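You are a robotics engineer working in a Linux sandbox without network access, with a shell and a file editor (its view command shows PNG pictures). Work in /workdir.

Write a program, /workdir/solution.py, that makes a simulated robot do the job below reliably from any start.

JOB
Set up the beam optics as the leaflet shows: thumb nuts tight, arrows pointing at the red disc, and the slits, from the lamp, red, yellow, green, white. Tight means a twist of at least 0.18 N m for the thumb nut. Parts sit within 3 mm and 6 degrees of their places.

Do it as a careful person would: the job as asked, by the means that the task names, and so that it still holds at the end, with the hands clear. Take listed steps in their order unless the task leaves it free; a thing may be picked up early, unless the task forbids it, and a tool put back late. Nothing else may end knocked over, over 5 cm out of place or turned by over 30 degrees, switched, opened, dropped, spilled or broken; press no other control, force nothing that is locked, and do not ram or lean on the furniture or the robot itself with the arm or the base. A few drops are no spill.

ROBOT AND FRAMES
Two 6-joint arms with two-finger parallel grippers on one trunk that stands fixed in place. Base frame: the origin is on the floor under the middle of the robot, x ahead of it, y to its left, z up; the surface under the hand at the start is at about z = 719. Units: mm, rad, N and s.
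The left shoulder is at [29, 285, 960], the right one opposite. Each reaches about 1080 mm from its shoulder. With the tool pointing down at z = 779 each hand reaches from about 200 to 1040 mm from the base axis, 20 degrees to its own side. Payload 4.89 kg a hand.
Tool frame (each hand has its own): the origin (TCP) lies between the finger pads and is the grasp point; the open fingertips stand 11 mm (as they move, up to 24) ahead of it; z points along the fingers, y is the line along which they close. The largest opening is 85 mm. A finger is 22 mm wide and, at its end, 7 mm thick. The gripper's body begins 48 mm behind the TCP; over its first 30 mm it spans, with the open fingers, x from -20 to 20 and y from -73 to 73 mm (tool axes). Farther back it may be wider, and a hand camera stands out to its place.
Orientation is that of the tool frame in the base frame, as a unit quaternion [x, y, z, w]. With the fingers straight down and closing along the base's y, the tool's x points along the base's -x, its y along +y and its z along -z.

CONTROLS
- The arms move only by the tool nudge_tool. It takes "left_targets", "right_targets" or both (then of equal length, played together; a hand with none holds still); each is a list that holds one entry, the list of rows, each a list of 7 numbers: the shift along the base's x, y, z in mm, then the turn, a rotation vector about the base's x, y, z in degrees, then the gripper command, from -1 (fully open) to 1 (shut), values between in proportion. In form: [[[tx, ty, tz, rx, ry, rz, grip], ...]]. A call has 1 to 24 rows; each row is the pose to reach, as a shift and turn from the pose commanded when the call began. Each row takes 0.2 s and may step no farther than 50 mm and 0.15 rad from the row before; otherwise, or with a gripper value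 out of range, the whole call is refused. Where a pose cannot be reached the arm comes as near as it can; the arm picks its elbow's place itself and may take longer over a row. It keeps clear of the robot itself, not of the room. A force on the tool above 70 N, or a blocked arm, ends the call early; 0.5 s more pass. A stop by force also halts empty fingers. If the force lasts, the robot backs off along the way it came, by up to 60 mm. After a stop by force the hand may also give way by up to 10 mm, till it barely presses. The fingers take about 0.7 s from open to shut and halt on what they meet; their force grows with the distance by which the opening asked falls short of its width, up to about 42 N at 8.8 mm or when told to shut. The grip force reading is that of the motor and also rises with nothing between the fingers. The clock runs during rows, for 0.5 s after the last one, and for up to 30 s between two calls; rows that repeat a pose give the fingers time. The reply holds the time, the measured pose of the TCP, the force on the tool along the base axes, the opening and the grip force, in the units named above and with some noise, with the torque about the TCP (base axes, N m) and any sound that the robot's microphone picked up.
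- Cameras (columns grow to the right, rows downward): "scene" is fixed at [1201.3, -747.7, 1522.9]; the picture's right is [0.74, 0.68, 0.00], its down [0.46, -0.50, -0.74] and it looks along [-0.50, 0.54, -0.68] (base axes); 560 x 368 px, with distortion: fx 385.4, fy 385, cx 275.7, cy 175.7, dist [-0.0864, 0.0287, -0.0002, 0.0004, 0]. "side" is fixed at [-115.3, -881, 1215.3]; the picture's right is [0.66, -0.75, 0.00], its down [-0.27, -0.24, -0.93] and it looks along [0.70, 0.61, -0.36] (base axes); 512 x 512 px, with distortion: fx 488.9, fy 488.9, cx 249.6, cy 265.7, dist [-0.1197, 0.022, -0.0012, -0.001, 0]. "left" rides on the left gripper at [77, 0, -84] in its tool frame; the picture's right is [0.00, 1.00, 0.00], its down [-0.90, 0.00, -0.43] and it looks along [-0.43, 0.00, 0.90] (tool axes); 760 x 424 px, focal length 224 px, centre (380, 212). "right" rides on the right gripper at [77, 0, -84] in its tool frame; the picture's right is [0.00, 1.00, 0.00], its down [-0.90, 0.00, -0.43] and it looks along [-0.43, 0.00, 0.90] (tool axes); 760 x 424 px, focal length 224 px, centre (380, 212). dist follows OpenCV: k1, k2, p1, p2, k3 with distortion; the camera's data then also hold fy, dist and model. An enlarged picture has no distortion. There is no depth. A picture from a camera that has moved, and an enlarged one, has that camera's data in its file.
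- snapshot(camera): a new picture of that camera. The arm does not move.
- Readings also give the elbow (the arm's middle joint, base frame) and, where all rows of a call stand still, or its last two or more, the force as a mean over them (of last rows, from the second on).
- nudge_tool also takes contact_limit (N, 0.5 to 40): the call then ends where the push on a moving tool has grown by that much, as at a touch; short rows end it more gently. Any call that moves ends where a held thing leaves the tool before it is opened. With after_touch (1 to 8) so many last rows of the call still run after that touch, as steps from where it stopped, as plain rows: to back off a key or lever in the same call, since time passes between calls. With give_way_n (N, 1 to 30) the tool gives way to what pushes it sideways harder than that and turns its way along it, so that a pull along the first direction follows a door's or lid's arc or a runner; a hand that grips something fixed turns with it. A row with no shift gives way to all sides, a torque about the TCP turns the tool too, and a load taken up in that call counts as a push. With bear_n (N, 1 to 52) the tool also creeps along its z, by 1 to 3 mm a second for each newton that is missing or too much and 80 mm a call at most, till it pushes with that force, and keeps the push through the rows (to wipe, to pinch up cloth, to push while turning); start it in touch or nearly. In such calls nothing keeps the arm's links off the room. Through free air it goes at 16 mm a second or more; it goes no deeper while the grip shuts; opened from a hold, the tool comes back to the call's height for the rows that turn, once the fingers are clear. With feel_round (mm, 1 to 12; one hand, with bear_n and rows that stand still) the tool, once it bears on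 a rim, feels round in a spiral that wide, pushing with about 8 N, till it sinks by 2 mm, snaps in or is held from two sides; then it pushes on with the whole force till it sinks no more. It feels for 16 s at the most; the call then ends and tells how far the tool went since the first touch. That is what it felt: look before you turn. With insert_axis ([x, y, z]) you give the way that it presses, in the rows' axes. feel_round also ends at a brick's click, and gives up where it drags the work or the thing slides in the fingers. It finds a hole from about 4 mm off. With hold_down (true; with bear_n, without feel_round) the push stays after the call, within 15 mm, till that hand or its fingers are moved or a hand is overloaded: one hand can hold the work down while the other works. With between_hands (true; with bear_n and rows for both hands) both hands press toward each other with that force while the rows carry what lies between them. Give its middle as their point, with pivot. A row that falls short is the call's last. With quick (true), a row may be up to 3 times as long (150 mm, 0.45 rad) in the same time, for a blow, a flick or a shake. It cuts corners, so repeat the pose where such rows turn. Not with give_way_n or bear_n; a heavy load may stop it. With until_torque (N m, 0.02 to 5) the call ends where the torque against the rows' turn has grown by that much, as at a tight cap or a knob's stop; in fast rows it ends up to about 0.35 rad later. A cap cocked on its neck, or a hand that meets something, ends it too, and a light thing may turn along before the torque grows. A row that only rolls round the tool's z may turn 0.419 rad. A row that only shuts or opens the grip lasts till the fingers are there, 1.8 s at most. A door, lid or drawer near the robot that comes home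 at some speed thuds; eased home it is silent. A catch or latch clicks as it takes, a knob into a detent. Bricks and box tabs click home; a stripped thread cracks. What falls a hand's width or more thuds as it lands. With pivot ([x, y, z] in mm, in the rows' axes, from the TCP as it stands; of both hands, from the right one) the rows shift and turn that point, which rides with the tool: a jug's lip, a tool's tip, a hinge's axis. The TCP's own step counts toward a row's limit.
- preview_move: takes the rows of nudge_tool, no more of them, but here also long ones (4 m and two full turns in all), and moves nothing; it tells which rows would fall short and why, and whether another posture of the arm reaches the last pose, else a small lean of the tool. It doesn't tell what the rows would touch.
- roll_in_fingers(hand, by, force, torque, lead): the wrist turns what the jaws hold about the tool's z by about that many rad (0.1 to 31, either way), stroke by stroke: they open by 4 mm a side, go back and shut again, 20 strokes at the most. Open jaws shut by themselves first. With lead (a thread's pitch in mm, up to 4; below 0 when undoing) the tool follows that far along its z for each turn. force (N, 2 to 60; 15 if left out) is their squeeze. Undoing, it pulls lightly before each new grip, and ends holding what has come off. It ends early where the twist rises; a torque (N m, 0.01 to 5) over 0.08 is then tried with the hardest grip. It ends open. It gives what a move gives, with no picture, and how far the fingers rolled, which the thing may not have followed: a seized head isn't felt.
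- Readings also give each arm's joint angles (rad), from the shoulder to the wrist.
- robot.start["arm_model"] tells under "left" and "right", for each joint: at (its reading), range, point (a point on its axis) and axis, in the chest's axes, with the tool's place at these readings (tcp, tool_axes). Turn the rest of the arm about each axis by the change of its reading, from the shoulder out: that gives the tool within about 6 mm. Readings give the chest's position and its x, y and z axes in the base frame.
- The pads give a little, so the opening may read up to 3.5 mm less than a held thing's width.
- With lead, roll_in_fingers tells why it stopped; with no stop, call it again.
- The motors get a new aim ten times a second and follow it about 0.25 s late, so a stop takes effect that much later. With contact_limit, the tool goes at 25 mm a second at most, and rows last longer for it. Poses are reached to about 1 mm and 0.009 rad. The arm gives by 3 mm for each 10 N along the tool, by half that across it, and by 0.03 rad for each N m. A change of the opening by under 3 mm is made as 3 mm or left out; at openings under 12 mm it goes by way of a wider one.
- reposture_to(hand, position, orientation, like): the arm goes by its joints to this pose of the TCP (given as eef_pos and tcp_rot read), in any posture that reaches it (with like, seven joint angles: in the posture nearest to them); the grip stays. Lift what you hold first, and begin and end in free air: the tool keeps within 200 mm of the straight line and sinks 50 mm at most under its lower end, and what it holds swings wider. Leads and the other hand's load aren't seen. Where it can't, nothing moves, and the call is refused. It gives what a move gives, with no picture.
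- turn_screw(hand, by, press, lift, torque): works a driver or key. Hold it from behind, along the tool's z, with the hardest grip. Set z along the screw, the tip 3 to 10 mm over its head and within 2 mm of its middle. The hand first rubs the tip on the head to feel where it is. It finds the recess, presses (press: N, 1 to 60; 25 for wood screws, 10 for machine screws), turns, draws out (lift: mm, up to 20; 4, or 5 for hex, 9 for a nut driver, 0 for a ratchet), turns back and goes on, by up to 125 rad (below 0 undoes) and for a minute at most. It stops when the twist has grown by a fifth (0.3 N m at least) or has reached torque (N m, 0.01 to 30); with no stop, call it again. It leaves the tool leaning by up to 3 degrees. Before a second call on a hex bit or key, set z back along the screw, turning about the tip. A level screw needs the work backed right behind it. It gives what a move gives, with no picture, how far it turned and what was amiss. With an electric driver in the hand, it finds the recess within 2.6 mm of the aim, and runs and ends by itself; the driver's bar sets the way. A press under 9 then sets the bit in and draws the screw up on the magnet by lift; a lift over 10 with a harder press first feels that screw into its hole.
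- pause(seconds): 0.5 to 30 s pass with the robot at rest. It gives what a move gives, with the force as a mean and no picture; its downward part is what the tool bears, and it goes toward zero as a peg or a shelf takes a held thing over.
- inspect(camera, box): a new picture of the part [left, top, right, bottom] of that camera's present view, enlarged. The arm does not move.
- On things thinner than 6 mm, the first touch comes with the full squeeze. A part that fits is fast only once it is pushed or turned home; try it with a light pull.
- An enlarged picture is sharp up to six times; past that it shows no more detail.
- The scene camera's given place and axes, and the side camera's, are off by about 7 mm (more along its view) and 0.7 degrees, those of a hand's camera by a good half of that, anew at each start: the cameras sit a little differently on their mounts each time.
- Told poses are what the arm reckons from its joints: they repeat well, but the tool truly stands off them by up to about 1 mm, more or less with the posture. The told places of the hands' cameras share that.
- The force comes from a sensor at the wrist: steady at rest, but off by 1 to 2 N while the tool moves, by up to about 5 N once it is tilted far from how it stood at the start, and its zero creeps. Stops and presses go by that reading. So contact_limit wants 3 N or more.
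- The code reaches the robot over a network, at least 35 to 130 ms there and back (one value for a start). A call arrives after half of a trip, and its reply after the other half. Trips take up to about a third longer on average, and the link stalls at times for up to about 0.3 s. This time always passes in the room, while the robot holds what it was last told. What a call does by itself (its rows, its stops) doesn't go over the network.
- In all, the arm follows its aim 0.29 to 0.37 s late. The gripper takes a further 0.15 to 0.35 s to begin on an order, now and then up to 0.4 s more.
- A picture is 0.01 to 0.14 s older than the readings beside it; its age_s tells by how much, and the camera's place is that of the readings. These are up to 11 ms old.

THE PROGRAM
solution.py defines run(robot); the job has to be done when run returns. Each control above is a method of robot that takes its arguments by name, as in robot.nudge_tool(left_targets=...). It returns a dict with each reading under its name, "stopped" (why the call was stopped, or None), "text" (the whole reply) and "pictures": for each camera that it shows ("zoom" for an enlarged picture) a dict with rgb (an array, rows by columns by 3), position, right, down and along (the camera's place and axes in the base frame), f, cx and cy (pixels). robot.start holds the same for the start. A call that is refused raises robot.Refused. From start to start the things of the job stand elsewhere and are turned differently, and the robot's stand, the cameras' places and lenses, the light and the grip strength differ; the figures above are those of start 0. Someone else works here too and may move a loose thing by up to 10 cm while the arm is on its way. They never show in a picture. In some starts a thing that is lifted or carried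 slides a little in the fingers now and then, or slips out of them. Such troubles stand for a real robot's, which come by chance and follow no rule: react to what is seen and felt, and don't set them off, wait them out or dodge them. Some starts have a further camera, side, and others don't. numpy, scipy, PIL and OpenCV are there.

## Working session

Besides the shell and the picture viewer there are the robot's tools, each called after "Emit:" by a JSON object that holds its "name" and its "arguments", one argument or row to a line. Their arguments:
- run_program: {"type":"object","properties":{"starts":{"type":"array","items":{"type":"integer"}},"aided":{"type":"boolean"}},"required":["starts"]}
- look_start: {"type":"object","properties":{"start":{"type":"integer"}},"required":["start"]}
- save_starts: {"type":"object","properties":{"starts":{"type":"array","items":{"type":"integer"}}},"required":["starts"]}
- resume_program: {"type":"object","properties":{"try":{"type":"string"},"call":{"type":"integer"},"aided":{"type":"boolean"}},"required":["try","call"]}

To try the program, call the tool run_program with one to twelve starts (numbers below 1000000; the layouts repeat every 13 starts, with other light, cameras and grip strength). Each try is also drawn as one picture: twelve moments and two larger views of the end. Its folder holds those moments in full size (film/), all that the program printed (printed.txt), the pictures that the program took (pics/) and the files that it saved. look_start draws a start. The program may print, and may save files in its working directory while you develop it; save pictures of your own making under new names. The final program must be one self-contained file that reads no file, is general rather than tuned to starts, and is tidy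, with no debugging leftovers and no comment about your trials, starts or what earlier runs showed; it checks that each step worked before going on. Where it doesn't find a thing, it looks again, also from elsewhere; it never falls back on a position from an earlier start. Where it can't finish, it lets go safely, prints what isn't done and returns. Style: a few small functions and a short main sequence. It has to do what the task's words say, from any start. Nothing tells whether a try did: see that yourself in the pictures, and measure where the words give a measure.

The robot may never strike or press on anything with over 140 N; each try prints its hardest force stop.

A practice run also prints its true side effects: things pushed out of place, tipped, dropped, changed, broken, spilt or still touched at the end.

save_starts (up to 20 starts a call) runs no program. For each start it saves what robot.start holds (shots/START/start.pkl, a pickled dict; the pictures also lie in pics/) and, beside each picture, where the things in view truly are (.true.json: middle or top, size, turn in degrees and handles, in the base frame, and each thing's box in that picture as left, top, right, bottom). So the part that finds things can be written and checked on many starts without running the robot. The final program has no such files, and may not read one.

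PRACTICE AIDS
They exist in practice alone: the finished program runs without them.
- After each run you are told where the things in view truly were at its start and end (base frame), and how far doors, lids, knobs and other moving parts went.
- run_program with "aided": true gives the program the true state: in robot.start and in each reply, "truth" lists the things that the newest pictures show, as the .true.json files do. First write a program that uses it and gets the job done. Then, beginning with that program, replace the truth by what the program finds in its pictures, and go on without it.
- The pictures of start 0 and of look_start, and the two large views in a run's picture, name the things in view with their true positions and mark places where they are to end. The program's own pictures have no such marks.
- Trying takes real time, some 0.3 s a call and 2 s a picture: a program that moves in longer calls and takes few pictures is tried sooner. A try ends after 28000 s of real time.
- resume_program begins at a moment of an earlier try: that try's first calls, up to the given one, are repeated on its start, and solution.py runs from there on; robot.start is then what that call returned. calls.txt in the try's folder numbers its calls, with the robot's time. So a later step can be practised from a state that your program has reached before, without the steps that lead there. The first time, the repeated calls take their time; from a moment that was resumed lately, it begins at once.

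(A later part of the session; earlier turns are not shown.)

```bash
cd /workdir && ls && ls dev && wc -l dev/p[0-9]_*.py && cat dev/build.sh && cat dev/p1_geom.py
```

```text
__pycache__
data
dev
dev_bak1
dev_bak2
pics
runs
shots
showtruth.py
solution.py
start0
base.py
brief.py
build.sh
debug.py
droptest.py
ed.py
main_close.py
main_survey.py
main_x1.py
meas.py
meas2.py
mont.py
off.py
p1_geom.py
p2_vision.py
p3_arm.py
p4_bench.py
p5_find.py
p6_plan.py
p7_skills.py
p8_main.py
par.sh
rec.py
t_cal.py
t_close.py
t_exam.py
t_plan2.py
t_rec.py
t_rel.py
t_sur.py
  262 dev/p1_geom.py
  415 dev/p2_vision.py
  159 dev/p3_arm.py
  141 dev/p4_bench.py
  176 dev/p5_find.py
  151 dev/p6_plan.py
  187 dev/p7_skills.py
   49 dev/p8_main.py
 1540 total
#!/bin/bash
# build.sh [extra files]: concatenates the parts into solution.py
cd /workdir; cat dev/p[0-9]_*.py "$@" > solution.py; python -m py_compile solution.py && wc -l solution.py
"""Sets up the beam optics on their rail, in the order of the leaflet.

Parts are found by fitting edge models to pictures from the hand cameras. A small planner picks the arm
and the grasp, with a stop on the table where a part has to be turned over or passed to the other arm.
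Lengths are in mm and angles in degrees; a pose is a 4 x 4 matrix.
"""
import itertools
from collections import namedtuple
from dataclasses import dataclass, field
from functools import cached_property, lru_cache
from operator import itemgetter

import cv2
import numpy as np
from numpy.linalg import inv, norm
from scipy import ndimage
from scipy.optimize import least_squares
from scipy.spatial import ConvexHull
from scipy.spatial.transform import Rotation

X, Y, Z = np.eye(3)
first = itemgetter(0)


class Trouble(Exception):
    """A step did not work out."""


# ---------------------------------------------------------------- poses

def shift(*offset):
    T = np.eye(4)
    T[:3, 3] = np.ravel(offset)
    return T


def spin(rotvec, about=(0, 0, 0)):
    """A turn by a rotation vector in degrees, about a point."""
    T = np.eye(4)
    T[:3, :3] = cv2.Rodrigues(np.radians(np.asarray(rotvec, float)))[0]
    T[:3, 3] = about - T[:3, :3] @ about
    return T


def placed(T, position):
    return shift(position - T[:3, 3]) @ T


def apply(T, points):
    return np.asarray(points) @ T[:3, :3].T + T[:3, 3]


def unit(v):
    return v / np.maximum(norm(v, axis=-1, keepdims=True), 1e-9)


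def turn_between(A, B):
    """The rotation vector that takes pose A's axes to pose B's."""
    return Rotation.from_matrix(B[:3, :3] @ A[:3, :3].T).as_rotvec(degrees=True)


def angle(a, b):
    return np.degrees(np.arctan2(norm(np.cross(a, b)), np.dot(a, b)))


def swing(a, b):
    """The shortest rotation vector that takes direction a to direction b."""
    return unit(np.cross(a, b) + 1e-8 * X) * angle(a, b)


# ---------------------------------------------------------------- shapes

class Solid:
    """A convex body."""

    def __init__(self, corners, planes=None, painted=True):
        self.corners, self.painted = np.asarray(corners, float), painted
        self.planes = np.unique(ConvexHull(corners).equations.round(4), axis=0) if planes is None else planes

    def moved(self, T, scale):
        normals = self.planes[:, :3] @ T[:3, :3].T
        planes = np.column_stack([normals, self.planes[:, 3] * scale - normals @ T[:3, 3]])
        return Solid(apply(T, self.corners * scale), planes, self.painted)

    def distance(self, points):
        return (points @ self.planes[:, :3].T + self.planes[:, 3]).max(-1)

    def hides(self, points, eye, margin):
        near = points @ self.planes[:, :3].T + self.planes[:, 3] - margin
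        rate = eye @ self.planes[:, :3].T + self.planes[:, 3] - margin - near
        crossing = -near / np.where(rate == 0, 1e-9, rate)
        enter, leave = np.where(rate < 0, crossing, 0).max(1), np.where(rate < 0, 1, crossing).min(1)
        return np.maximum(enter, 0) < np.minimum(leave, 1)


@dataclass(eq=False)
class Shape:
    """Solids, and samples of their edges: point, direction and, along a round wall, the wall's normal."""
    solids: list = field(default_factory=list)
    edges: np.ndarray = field(default_factory=lambda: np.zeros((0, 9)))

    def __add__(self, other):
        return Shape(self.solids + other.solids, np.vstack([self.edges, other.edges]))

    def moved(self, T=np.eye(4), scale=1.0):
        R, e = T[:3, :3], self.edges
        return Shape([s.moved(T, scale) for s in self.solids],
                     np.hstack([apply(T, e[:, :3] * scale), e[:, 3:6] @ R.T, e[:, 6:] @ R.T]))

    def corners(self):
        return np.vstack([s.corners for s in self.solids])

    def distance(self, points):
        return np.min([s.distance(points) for s in self.solids], axis=0)

    def hides(self, points, eye, margin):
        hidden = np.zeros(len(points), bool)
        for solid in self.solids:
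            hidden |= solid.hides(points, eye, margin)
        return hidden

    def edges_seen(self, eye):
        sight = unit(eye - self.edges[:, :3])
        edges = self.edges[(abs((sight * self.edges[:, 6:]).sum(1)) < np.sin(np.pi / SIDES))
                           & (abs((sight * self.edges[:, 3:6]).sum(1)) < 0.95)]
        return edges[~self.hides(edges[:, :3], eye, -0.15)]


SIDES = 32


def line(a, b, normal=(0, 0, 0), step=2.0):
    a, b = np.asarray(a, float), np.asarray(b, float)
    count = int(norm(b - a) / step)
    along = (np.arange(count)[:, None] + 0.5) / max(count, 1)
    return Shape([], np.hstack([a + along * (b - a), np.tile([*unit(b - a), *normal], (count, 1))]))


def outline(corners, step=2.0):
    return sum((line(a, b, step=step) for a, b in zip(corners, np.roll(corners, -1, 0))), Shape())


def rectangle(length, width, z, x=0.0):
    return np.array([[x + i * length / 2, j * width / 2, z] for i, j in ((1, 1), (-1, 1), (-1, -1), (1, -1))])


def polygon(radius, z, x=0.0, sides=SIDES):
    a = np.arange(sides) * 2 * np.pi / sides
    return np.column_stack([x + radius * np.cos(a), radius * np.sin(a), np.full(sides, z)])


def circle(radius, z, x=0.0):
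    count = max(16, int(radius * 3.5))
    tangents = np.cross(Z, polygon(1, 0, 0, count))
    return Shape([], np.hstack([polygon(radius, z, x, count), tangents, np.zeros((count, 3))]))


def chamfered(low, high, foot, bevel):
    """Heights and insets of the rings of a body whose lower and upper edges may be chamfered."""
    return sorted({(low, foot), (low + foot, 0), (high - bevel, 0), (high, bevel)})


def block(length, width, low, high, x=0.0, foot=0.0, bevel=0.0, painted=True):
    rings = [rectangle(length - 2 * inset, width - 2 * inset, z, x) for z, inset in chamfered(low, high, foot, bevel)]
    uprights = map(line, rectangle(length, width, low + foot, x), rectangle(length, width, high - bevel, x))
    return sum([*map(outline, rings[bool(foot):]), *uprights], Shape([Solid(np.vstack(rings), painted=painted)]))


def drum(radius, low, high, x=0.0, foot=0.0, bevel=0.0):
    rings = [(radius - inset, z, x) for z, inset in chamfered(low, high, foot, bevel)]
    wall = map(line, polygon(radius, low + foot, x), polygon(radius, high - bevel, x), polygon(1, 0))
    solid = Solid(np.vstack([polygon(*ring) for ring in rings]))
    return sum([*(circle(*ring) for ring in rings[bool(foot):]), *wall], Shape([solid]))


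def on_face(drawing, x, z):
    """Stands a flat drawing up on the face at x, with its middle at height z."""
    return drawing.moved(shift(x, 0, z) @ spin(90 * Y))


def both_ends(shape):
    return shape + shape.moved(spin(180 * Z))


# ---------------------------------------------------------------- the kit, drawn at scale 1

RAIL_HEIGHT, KEY_X, STUD_X, STUD_TOP, SOCKET_X = 21.5, 124, 72, 25.5, 235
TABLE_LEVEL, LEAFLET_SLOPE = 719, 62
HOLE_X, POCKET_X, SLOT_X, TAB = 51.5, -52.2, (-23.5, 2.5), 9


def rail_shape():
    """The origin is the middle of the top face; x runs from the lamp to the sensor, y toward the leaflet."""
    plate = Shape(block(530, 72, -RAIL_HEIGHT, 0, painted=False).solids) + outline(rectangle(529.6, 71.6, 0), 4)
    socket = block(49.2, 53.4, 0, 13, SOCKET_X, bevel=1) + outline(rectangle(43, 47.1, 13, SOCKET_X))
    end = socket + block(128, 12, 0, 4, KEY_X, bevel=1) + drum(2.95, 4, STUD_TOP, STUD_X, bevel=0.6)
    return plate + both_ends(end) + drum(16, 0, 11.4) + circle(8.7, 11.4)


def housing_shape():
    side = np.array([(-67.5, 22, 0), (67.5, 22, 0), (67.5, 22, TAB), (12.5, 22, TAB), (12.5, 22, 47.1), (-67.5, 22, 47.1)])
    edges = [outline(side), outline(side - 44 * Y), circle(3.5, TAB, HOLE_X)]
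    edges += [line(corner, corner - 44 * Y) for corner in side]
    edges += [outline(rectangle(length, 30.8, 46.5, x)) for x, length in zip((POCKET_X, *SLOT_X), (20.8, 3.8, 3.8))]
    edges += [on_face(circle(7.8, 0), x, 33.2) for x in (-67.5, 12.5)]
    return sum(edges, Shape((block(80, 44, 0, 46.5, -27.5) + block(135, 44, 0, TAB)).solids))


def nut_shape():
    return drum(12.8, 6, 22) + drum(8.5, 0, 6) + circle(3.6, 22) + circle(3.6, 0)


def collimator_shape():
    return block(20, 30, 0, 50, foot=0.9, bevel=0.6) + both_ends(on_face(outline(rectangle(18, 20, 0)), 10, 13.4))


def card_shape(slit):
    blade = Shape(block(3, 30, 0, 32.3, painted=False).solids, block(3, 30, 0.9, 32.3).edges)
    return block(11.4, 29.5, 32.3, 53.7) + blade + both_ends(on_face(outline(rectangle(slit, 14, 0)), 1.5, 14))


def lamp_shape():
    half = [(2, 9), (2, 3), (-14, 3)]
    arrow = [(x, y, 62) for x, y in [(16, 0)] + half + [(x, -y) for x, y in half[::-1]]]
    lens = on_face(circle(9.5, 0) + circle(6.8, 0), 21.7, 32)
    return block(40, 44, 0, 62, foot=0.9, bevel=1.5) + outline(arrow) + lens


def table_shape():
    return drum(28.5, 11, 25) + drum(7.5, 0, 11) + circle(26.2, 25)


def disc_shape():
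    return drum(24.9, 0, 12, foot=0.7) + circle(12.5, 12)


def leaflet_shape():
    """The origin is the middle of the front edge of its foot; the printed panels lean back toward +y."""
    stand = Solid([(x, y, z) for x in (-210, 210) for y, z in ((0, 0), (141.3, 265.7), (193, 0))])
    lines = [line((x, 10, 0), (x, 275, 0), step=8) for x in (-203, -67.5, 67.5, 203)]
    lines += [line((-203, y, 0), (203, y, 0), step=8) for y in (10, 99.5, 187.5, 275)]
    face = sum(lines, outline(rectangle(420, 301, 0) + 150.5 * Y, 6))
    return Shape([stand]) + face.moved(spin(LEAFLET_SLOPE * X))


def fingertip(opening):
    """How far the fingertips stand ahead of the TCP: they swing on parallel links."""
    return np.sqrt(57.15 ** 2 - (opening / 2 - 5.2) ** 2) - 32.6


@lru_cache(None)
def hand_shape(opening):
    """Pads, finger backs, linkage, palm, body, camera and wrist in the tool frame, each with eight corners."""
    def box(xs, ys, zs):
        return Solid(list(itertools.product(xs, ys, zs)))
    half, tip = opening / 2, fingertip(opening)
    finger = [box((-11, 11), (half, half + 7), (tip - 38, tip)), box((-8, 8), (half + 7, half + 13), (tip - 42, tip - 6))]
    link = Solid([(i * x, y, z) for i in (-1, 1) for x, ys, z in
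                  ((23, (0, 60 + 0.3 * half), tip - 96), (15, (half, half + 30), tip - 42)) for y in ys])
    body = [box((-20, 20), (-40, 40), (-78, -48)), box((-56, 40), (-42, 42), (-130, -73)),
            box((40, 100), (-16, 16), (-130, -81)), box((-42, 42), (-42, 42), (-300, -130))]
    return both_ends(Shape(finger)) + both_ends(Shape([link])) + Shape(body)
```

```bash
cd /workdir && cat dev/p2_vision.py
```

```text
# ---------------------------------------------------------------- pictures

HUES = {"red": (-30, 20), "orange": (2, 42), "yellow": (22, 80), "green": (105, 166), "teal": (166, 206),
        "blue": (206, 244), "purple": (244, 300)}


def camera_pose(picture):
    axes = np.column_stack([picture["right"], picture["down"], picture["along"]])
    return shift(picture["position"]) @ spin(Rotation.from_matrix(axes).as_rotvec(degrees=True))


def white_point(picture):
    """A camera's colour cast, from the lighter half of a picture of the table."""
    pixels = np.float32(picture["rgb"]).reshape(-1, 3)
    light = np.median(pixels[pixels.min(1) >= np.median(pixels.min(1))], axis=0)
    return light / light.mean()


def sample(image, pixels):
    pixels = np.float32(pixels)
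    return cv2.remap(image, pixels[..., 0], pixels[..., 1], cv2.INTER_LINEAR, borderMode=cv2.BORDER_REPLICATE)


@dataclass(eq=False)
class View:
    """A picture from a hand's camera, with that hand as something that may be in the way."""
    image: np.ndarray
    pose: np.ndarray
    f: float
    centre: np.ndarray
    hand: Shape

    @classmethod
    def taken(cls, picture, arm):
        hand = Shape(hand_shape(round(arm.read("opening"))).solids[:7]).moved(arm.pose())
        return cls(cv2.GaussianBlur(np.float32(picture["rgb"] / arm.white), (0, 0), 0.8),
                   camera_pose(picture) @ arm.mount, picture["f"], np.array([picture["cx"], picture["cy"]]) - 0.5, hand)

    @property
    def eye(self):
        return self.pose[:3, 3]

    def pixels(self, points):
        local = (points - self.eye) @ self.pose[:3, :3]
        return local[..., :2] / np.maximum(local[..., 2:], 1) * self.f + self.centre

    def rays(self, pixels):
        flat = (pixels - self.centre) / self.f
        return unit(np.concatenate([flat, np.ones_like(flat[..., :1])], -1) @ self.pose[:3, :3].T)

    def at_height(self, pixels, z):
        rays = self.rays(pixels)
        return self.eye + rays * (z - self.eye[2]) / np.minimum(rays[..., 2:], -0.01)

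    def frames(self, points):
        pixels = self.pixels(points)
        return ((pixels > 3) & (pixels < np.array(self.image.shape[1::-1]) - 4)).all(-1)

    def trace(self, shape, cover=None):
        """The shape's edge samples in sight, with their pixels and their directions in the picture."""
        edges = shape.edges_seen(self.eye)
        edges = edges[self.frames(edges[:, :3])]
        if cover is not None:
            edges = edges[~self.hand.hides(edges[:, :3], self.eye, 1.5) & ~cover.hides(edges[:, :3], self.eye, -0.5)]
        pixels = self.pixels(edges[:, :3])
        return edges, pixels, unit(self.pixels(edges[:, :3] + 0.1 * edges[:, 3:6]) - pixels)

    def matches(self, shape, reach, cover):
        """Edge samples in sight, and for each the normal of the plane through the eye and the picture's edge
        next to it; that normal is zero where the picture has no edge within reach."""
        edges, pixels, along = self.trace(shape, cover)
        if not len(edges):
            return edges[:, :3], edges[:, :3]
        across = along[:, ::-1] * (1, -1)
        radius = max(2, int(reach * self.f / np.median(norm(edges[:, :3] - self.eye, axis=1))) + 1)
        steps = np.arange(-radius - 2, radius + 3)
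        left, middle, right = (sample(self.image, pixels[:, None] + steps[:, None] * across[:, None] + k * along[:, None])
                               for k in (-1.5, 0, 1.5))
        profile = (left + middle + right) / 3
        slope = norm(profile[:, 2:] - profile[:, :-2], axis=2) / 2
        before, here, after = slope[:, :-2], slope[:, 1:-1], slope[:, 2:]
        peak = (here > before) & (here >= after) & (here > self.grain) & (here > 0.7 * norm(left - right, axis=2)[:, 2:-2])
        offset = steps[2:-2] + peak * 0.5 * (before - after) / np.minimum(before - 2 * here + after, -1e-6)
        best = np.arange(len(edges)), (peak * np.sqrt(here) * np.exp(-(offset / (0.7 * radius)) ** 2)).argmax(1)
        normals = unit(np.cross(self.rays(pixels + offset[best][:, None] * across), edges[:, 3:6]))
        return edges[:, :3], normals * peak[best][:, None]

    @cached_property
    def grain(self):
        """The slope of brightness that noise seldom reaches."""
        return 1 + 1.3 * np.median(norm(self.image[::4, 2::4] - self.image[::4, :-2:4], axis=2))

    @cached_property
    def hsv(self):
        return cv2.split(cv2.cvtColor(self.image, cv2.COLOR_RGB2HSV))

    def mask(self, colour):
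        hue, saturation, value = self.hsv
        if colour in HUES:
            low, high = HUES[colour]
            return ((hue - low) % 360 < high - low) & (saturation > 0.27) & (value > 25)
        light = (saturation < 0.27) & (value > 0.55 * np.percentile(value[::4, ::4], 75))
        return light if colour == "white" else ~light

    @cached_property
    def strokes(self):
        """Thin edges as a field of doubled directions, in which clutter cancels out."""
        dx, dy = (cv2.Sobel(self.image, cv2.CV_32F, *order) for order in ((1, 0), (0, 1)))
        thin = cv2.Canny(np.int16(dx), np.int16(dy), 6 * self.grain, 12 * self.grain, L2gradient=True) > 0
        doubled = unit(np.dstack([(dy * dy - dx * dx).sum(2), -2 * (dx * dy).sum(2)])) * thin[..., None]
        blurred = 3.3 * cv2.GaussianBlur(doubled, (0, 0), 1.3)
        return blurred / np.maximum(norm(blurred, axis=2, keepdims=True), 1)

    def flattened(self, plane, half, step):
        """The same view, as seen square on to a plane's middle at so many mm a pixel."""
        pose = placed(plane @ spin(180 * X), self.eye)
        count, middle = int(half / step), apply(inv(pose), plane[:3, 3])
        flat = View(np.empty((2 * count + 1,) * 2), pose, middle[2] / step, count - middle[:2] / step, self.hand)
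        flat.image = sample(self.image, flat.pixels_in(self))
        return flat

    def pixels_in(self, other):
        """Where each of its pixels lies in another view from the same place."""
        return other.pixels(self.eye + 100 * self.rays(np.indices(self.image.shape[1::-1]).T))


# ---------------------------------------------------------------- recognising

@dataclass(eq=False)
class Thing:
    """Something to be recognised; it looks the same in so many turns about its z, and ROUND means any."""
    name: str
    shape: Shape
    colour: str
    turns: int = 1
    pose: np.ndarray = None

    def at(self, T=None):
        return self.shape.moved(self.pose if T is None else T)

    @cached_property
    def bounds(self):
        return np.array([self.shape.corners().min(0), self.shape.corners().max(0)])

    def middle(self, T=None):
        return apply(self.pose if T is None else T, self.bounds.mean(0))

    @cached_property
    def radius(self):
        return norm(self.shape.corners() - self.bounds.mean(0), axis=1).max()


def together(things):
    return sum((thing.at() for thing in things), Shape())


ROUND, TILE = 24, 200

# How firmly a fit keeps to the pose that it began with: along x, y and z, then about them.
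FREE, LEVEL, UPRIGHT = 0.05 * np.eye(6), np.diag([0.05, 0.05, 0.05, 1e5, 1e5, 0.05]), np.diag([1, 1, 30, 1e5, 1e5, 10])
ON_TABLE, BETWEEN_PADS = np.diag([0.05, 0.05, 30, 30, 30, 0.05]), np.diag([2, 2, 2, 30, 0.5, 30])


def silhouette(view, solids):
    inside = np.zeros(view.image.shape[:2], np.float32)
    for solid in solids:
        corners = np.clip(view.pixels(solid.corners), -9000, 9000)
        cv2.fillConvexPoly(inside, cv2.convexHull(np.int32(16 * corners)), 1, shift=4)
    return inside


def grown(image, size):
    return cv2.dilate(image, np.ones((size, size)))


def stencil(view, shape, colour, known=Shape()):
    """Weights that add up to 1 over a colour's mask, where it fills the shape's silhouette and ends there."""
    inside = silhouette(view, [solid for solid in shape.solids if solid.painted or colour not in HUES])
    rim = (colour != "white") * (grown(inside, 7) - grown(inside, 3))
    return inside / max(inside.sum(), 1) - rim / max(rim.sum(), 1) * (1 - silhouette(view, known.solids))


@lru_cache(64)
def explained(view, cover):
    """The pixels at which a view has edges anyway, as they are those of known things."""
    _, pixels, along = view.trace(cover)
    marks, reach = np.zeros(view.image.shape[:2], np.float32), view.f / 300
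    cv2.polylines(marks, np.int32(16 * np.stack([pixels - reach * along, pixels + reach * along], 1)), False, 1, shift=4)
    return grown(marks, 5 if reach > 2 else 3)


class Search:
    """Slides a thing's outline and colour over some views, within a plane and leaving some solids aside."""

    def __init__(self, thing, views, plane, radius, step, cover=Shape(), aside=Shape()):
        self.thing, self.plane, self.step, self.reach = thing, plane, step, int(radius / step)
        self.views = [view.flattened(plane, radius + 1.1 * thing.radius + 4 * step, step) for view in views]
        self.layers = [np.dstack([view.strokes, view.mask(thing.colour)]).astype(np.float32) for view in self.views]
        for view, flat, layers in zip(views, self.views, self.layers):
            layers[grown(silhouette(flat, [solid for solid in aside.solids if solid.painted]), 5) > 0] = 0
            layers[grown(sample(explained(view, cover), flat.pixels_in(view)), 3) > 0.5, :2] *= 0.3

    def scores(self, T):
        shape, total, r = self.thing.at(T), 0, self.reach
        for view, layers in zip(self.views, self.layers):
            _, pixels, along = view.trace(shape)
            (x, y), (column, row) = along.T, np.int32(pixels.round()).T
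            template = np.zeros_like(layers)
            np.add.at(template, (row, column), np.column_stack([x * x - y * y, 2 * x * y, 0 * x]) / (len(x) + 10))
            template[..., 2] = 0.5 * stencil(view, shape, self.thing.colour)
            total += cv2.matchTemplate(layers, template[r:-r, r:-r], cv2.TM_CCORR)
        return total / len(self.views)

    def slide(self, T):
        """The best score, and the pose shifted to where it has that."""
        T = shift(-self.plane[:3, :2] @ apply(inv(self.plane), self.thing.middle(T))[:2]) @ T
        _, score, _, at = cv2.minMaxLoc(self.scores(T))
        return score, shift(self.plane[:3, :2] @ ((np.array(at) - self.reach) * (self.step, -self.step))) @ T

    def ranked(self, poses):
        return sorted(map(self.slide, poses), key=first, reverse=True)


def fit(shape, T, views, reaches=(3, 2, 1.5, 1, 0.7), cover=Shape(), stiffness=FREE):
    """Moves a pose until the shape's edges lie on those of the pictures."""
    start, own_middle = T, shape.edges[:, :3].mean(0)
    for reach in reaches:
        middle, moved, slopes, gaps = apply(T, own_middle), shape.moved(T), [], []
        for view in views:
            points, normals = view.matches(moved, reach, cover)
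            slopes.append(np.hstack([normals, np.radians(np.cross(points - middle, normals))]))
            gaps.append(((points - view.eye) * normals).sum(1))
        slopes, gaps, step = np.vstack(slopes), np.concatenate(gaps), np.zeros(6)
        drift = np.concatenate([middle - apply(start, own_middle), turn_between(start, T)])
        for softness in (1.0, 0.6, 0.4, 0.4):
            weighted = slopes.T / (1 + ((gaps + slopes @ step) / (softness * reach)) ** 2) ** 2
            step = -np.linalg.solve(weighted @ slopes + stiffness, weighted @ gaps + stiffness @ drift)
        T = shift(step[:3]) @ spin(step[3:], middle) @ T
    return T


def support(shape, views, cover):
    """How many of the shape's edge samples the pictures bear out, and how many they could."""
    found = []
    for view in views:
        tolerance = max(0.8, 1.3 * norm(shape.edges[0, :3] - view.eye) / view.f)
        points, normals = view.matches(shape, tolerance, cover)
        borne_out = normals.any(1) & (abs(((points - view.eye) * normals).sum(1)) < tolerance)
        column, row = np.int32(view.pixels(points).round()).T
        found.extend(borne_out[explained(view, cover)[row, column] == 0])
    return sum(found), len(found)


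Match = namedtuple("Match", "evidence likeness pose")
NO_MATCH = Match(-np.inf, 0, None)


def judged(thing, T, views, cover):
    """How well views bear out the edges and the colour of a thing in a pose: as a sum, and as a share."""
    shape, plane = thing.at(T), shift(thing.middle(T))
    flats = [view.flattened(plane, 1.3 * thing.radius + 5, 1) for view in views]
    tint = max((stencil(flat, shape, thing.colour, cover) * flat.mask(thing.colour)).sum() for flat in flats)
    weight = np.clip(tint / 0.7, 0, 1) ** 2
    found, count = support(shape, views, cover)
    return Match(weight * (found - 0.4 * count), weight * found / (count + 20), T)


def resting(thing, spot, step=15, leans=(0 * Z,)):
    """The poses in which a thing may lie, or lean on something, with its middle over a spot."""
    for down in (-Z, Z, X, Y, -X, -Y)[:{1: 6, 2: 4, ROUND: 3}[thing.turns]]:
        for yaw, lean in itertools.product(np.arange(0, 360 / thing.turns if down[2] else 360, step), leans):
            T = spin(yaw * Z) @ spin(lean) @ spin(swing(down, -Z)) @ shift(-thing.bounds.mean(0))
            yield shift(spot - apply(T, thing.shape.corners())[:, 2].min() * Z) @ T


def lookalikes(thing, T):
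    """The poses in which a thing takes up nearly the same box."""
    size, kept = np.ptp(thing.bounds, axis=0), {}
    for turn in sorted(Rotation.create_group("O"), key=Rotation.magnitude):
        R = turn.as_matrix().round()
        if abs(abs(R) @ size - size).max() < 5:
            front = {1: R[:, 0], 2: abs(R[:, 0]), ROUND: ()}[thing.turns]
            kept.setdefault((*R[:, 2], *front), T @ spin(turn.as_rotvec(degrees=True), thing.bounds.mean(0)))
    return list(kept.values())


def climb(search, best):
    """Lifts and tips a scored pose for as long as that suits the views better."""
    for _ in range(7):
        changes = [spin(6 * axis, search.thing.middle(best[1])) for axis in (X, Y, Z)] + [shift(0, 0, 3)]
        better = search.ranked(way @ best[1] for change in changes for way in (change, inv(change)))[0]
        if better[0] < best[0] + 0.003:
            break
        best = better
    return best[1]


def apart(thing, found, count, gap):
    """The best few of some scored poses that keep a gap between them."""
    kept = []
    for item in sorted(found, key=first, reverse=True):
        if len(kept) < count and all(norm(thing.middle(item[1]) - thing.middle(T)) > gap for _, T in kept):
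            kept.append(item)
    return kept


def glimpses(thing, spot, radius, view, cover, aside, leans=(0 * Z,)):
    """Scored rough poses of a thing round a spot on the table, from one view."""
    plane, step = shift(spot + 0.5 * np.ptp(thing.bounds, axis=0).min() * Z), np.clip(thing.radius / 22, 1.3, 2.5)
    search = Search(thing, [view], plane, radius, step, cover, aside)
    coloured = search.layers[0][..., 2].sum() * step ** 2
    return search.ranked(resting(thing, spot, leans=leans)) if coloured > 0.15 * thing.radius ** 2 else []


def polished(thing, T, views, cover, stiffness=FREE):
    return judged(thing, fit(thing.shape, T, views, (3, 3, 2, 2, 1.5, 1, 0.7), cover, stiffness), views, cover)


def perches(thing, known):
    """Heights over the table at which to look for a thing, each with the known things to leave aside there."""
    alike = together(other for other in known if other.colour in (thing.colour, "printed"))
    return [(0, together(known)), (30, alike), (60, alike)]


def recognise(thing, spot, radius, views, known, guesses=()):
    """The best match for a thing: near a guessed pose, or else lying or leaning round a spot on the table."""
    def possible(match):
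        points = thing.at(match.pose).edges[:, :3]
        height, buried = points[:, 2].min() - spot[2], cover.distance(thing.middle(match.pose)) < -5
        return height > -5 and (height < 32 or cover.distance(points).min() < 4) and not buried

    def best_of(poses):
        return max([NO_MATCH, *filter(possible, (polished(thing, T, views, cover) for T in poses))], key=first)

    def search_near(T):
        return Search(thing, views, shift(thing.middle(T)), 24, np.clip(thing.radius / 24, 1, 2), cover)

    def best_way_round(T):
        if T is None:
            return NO_MATCH
        search = search_near(T)
        return best_of([T] + [search.ranked(shift(0, 0, z) @ twin for z in (0, -6, 6, 11))[0][1]
                              for twin in lookalikes(thing, T)])
    if not views:
        return NO_MATCH
    cover = together(known)
    best = max([NO_MATCH, *map(best_way_round, guesses)], key=first)
    for lean, (lift, aside) in itertools.product((0, 18, 40), perches(thing, known)):
        if best.likeness > (0.7 if lean or lift else 0.8):
            break
        leans = polygon(lean, 0, sides=6 if lean else 1)
        borne = not lift or cover.distance(spot + lift * Z) < radius + thing.radius
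        rough = glimpses(thing, spot + lift * Z, radius, views[0], cover, aside, leans) if borne else []
        if rough:
            search = search_near(rough[0][1])
            rough = search.ranked(shift(0, 0, z) @ T for _, T in rough[:8 + 5 * len(leans)] for z in (0, 10, 20))
            best = max(best, best_way_round(best_of(climb(search, found) for found in rough[:3]).pose), key=first)
    return best


def sightings(thing, tiles, known):
    """Matches for a thing in views of tiles of the table, the most promising first."""
    cover = together(known)
    for lift, aside in perches(thing, known):
        found = []
        for spot, view in tiles:
            for score, T in apart(thing, glimpses(thing, spot + lift * Z, 0.6 * TILE, view, cover, aside), 4, 3):
                T = fit(thing.shape, T, [view], (3, 2, 1), cover, 3 * FREE)
                if not lift or cover.distance(thing.middle(T)) < thing.radius:
                    found.append((score + judged(thing, T, [view], cover).likeness, T))
        for _, T in apart(thing, found, 2 if lift else 4, thing.radius):
            spot, corners = np.append(thing.middle(T)[:2], tiles[0][0][2]), thing.at(T).corners()
            views = [view for _, view in tiles if view.frames(corners).mean() > 0.7]
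            views.sort(key=lambda view: angle(view.eye - spot, Z) - 100 * view.frames(corners).mean())
            yield recognise(thing, spot, 0.6 * thing.radius, views[:3], known)


def seek(thing, tiles, known):
    """The likely poses of a thing in views of tiles of the table, the best first."""
    found = []
    for match in sightings(thing, tiles, known):
        found += [(match.likeness, match.pose)] * bool(match.likeness > 0.4)
        if match.likeness > 0.7:
            break
    if max([0] + [f[0] for f in found]) < 0.65 or len(tiles) < 9: print(f"  sweep {thing.name}", [f"{s:.2f} {describe(thing, T)}" for s, T in found])  # DEBUG
    return [T for _, T in apart(thing, found, 3, thing.radius)]


def ridges(views, spot, half, known):
    """Points along the rims of boards and racks round a spot, at the height where the views agree on them."""
    def steps(view, points, across):
        """How sharply it gets brighter across some points, and how bright it is there."""
        grey = np.log(view.image.mean(2) + 10)
        far_low, low, high, far_high = (sample(grey, view.pixels(points + k * across)) for k in (-2.4, -0.8, 0.8, 2.4))
        covered = sample(grown(silhouette(view, known.solids + view.hand.solids), 11), view.pixels(points)) > 0
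        usual = np.median(sample(grey, view.pixels(ground[::8, ::8])))
        return (high - low - (far_high - far_low) / 3) * (view.frames(points) & ~covered), far_high - usual
    flat = views[0].flattened(shift(spot), half, 1)
    ground = flat.at_height(np.indices(flat.image.shape[:2]).T, spot[2])
    dy, dx = np.gradient(cv2.GaussianBlur(flat.image.mean(2), (0, 0), 0.7))
    thin = cv2.Canny(np.int16(20 * dx), np.int16(20 * dy), 30, 60, L2gradient=True) > 0
    thin[0, 0] = True
    levels, across = spot[2] + np.arange(-5.0, 76), unit(np.dstack([dx, -dy, 0 * dx])[thin])
    points = flat.at_height(np.argwhere(thin)[:, None, ::-1], levels[:, None])
    (sharp, bright), *others = (steps(view, points, across[:, None]) for view in views)
    votes = np.mean([np.sqrt(np.clip(s / np.maximum(sharp, 0.02), 0, 1)) * np.exp(-((b - bright) / 0.2) ** 2)
                     for s, b in others], axis=0)
    points, votes, across = (a[(sharp[:, 5] > 0.045) & (bright[:, 5] > -0.12)] for a in (points, votes, across))
    gaps = points[:, None, 5] - points[:, 5]
    in_line = (norm(gaps, axis=2) < 15) & (abs((gaps * across).sum(2)) < 1.5) & (across @ across.T > 0.95)
    pooled = in_line @ votes / np.maximum(in_line.sum(1, keepdims=True), 12)
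    rims, sure = points[np.arange(len(points)), (pooled - levels / 400).argmax(1)], pooled.max(1) > 0.35
    return np.vstack([(rims + inward * across)[sure] for inward in (0.5, 4, 8)])
```

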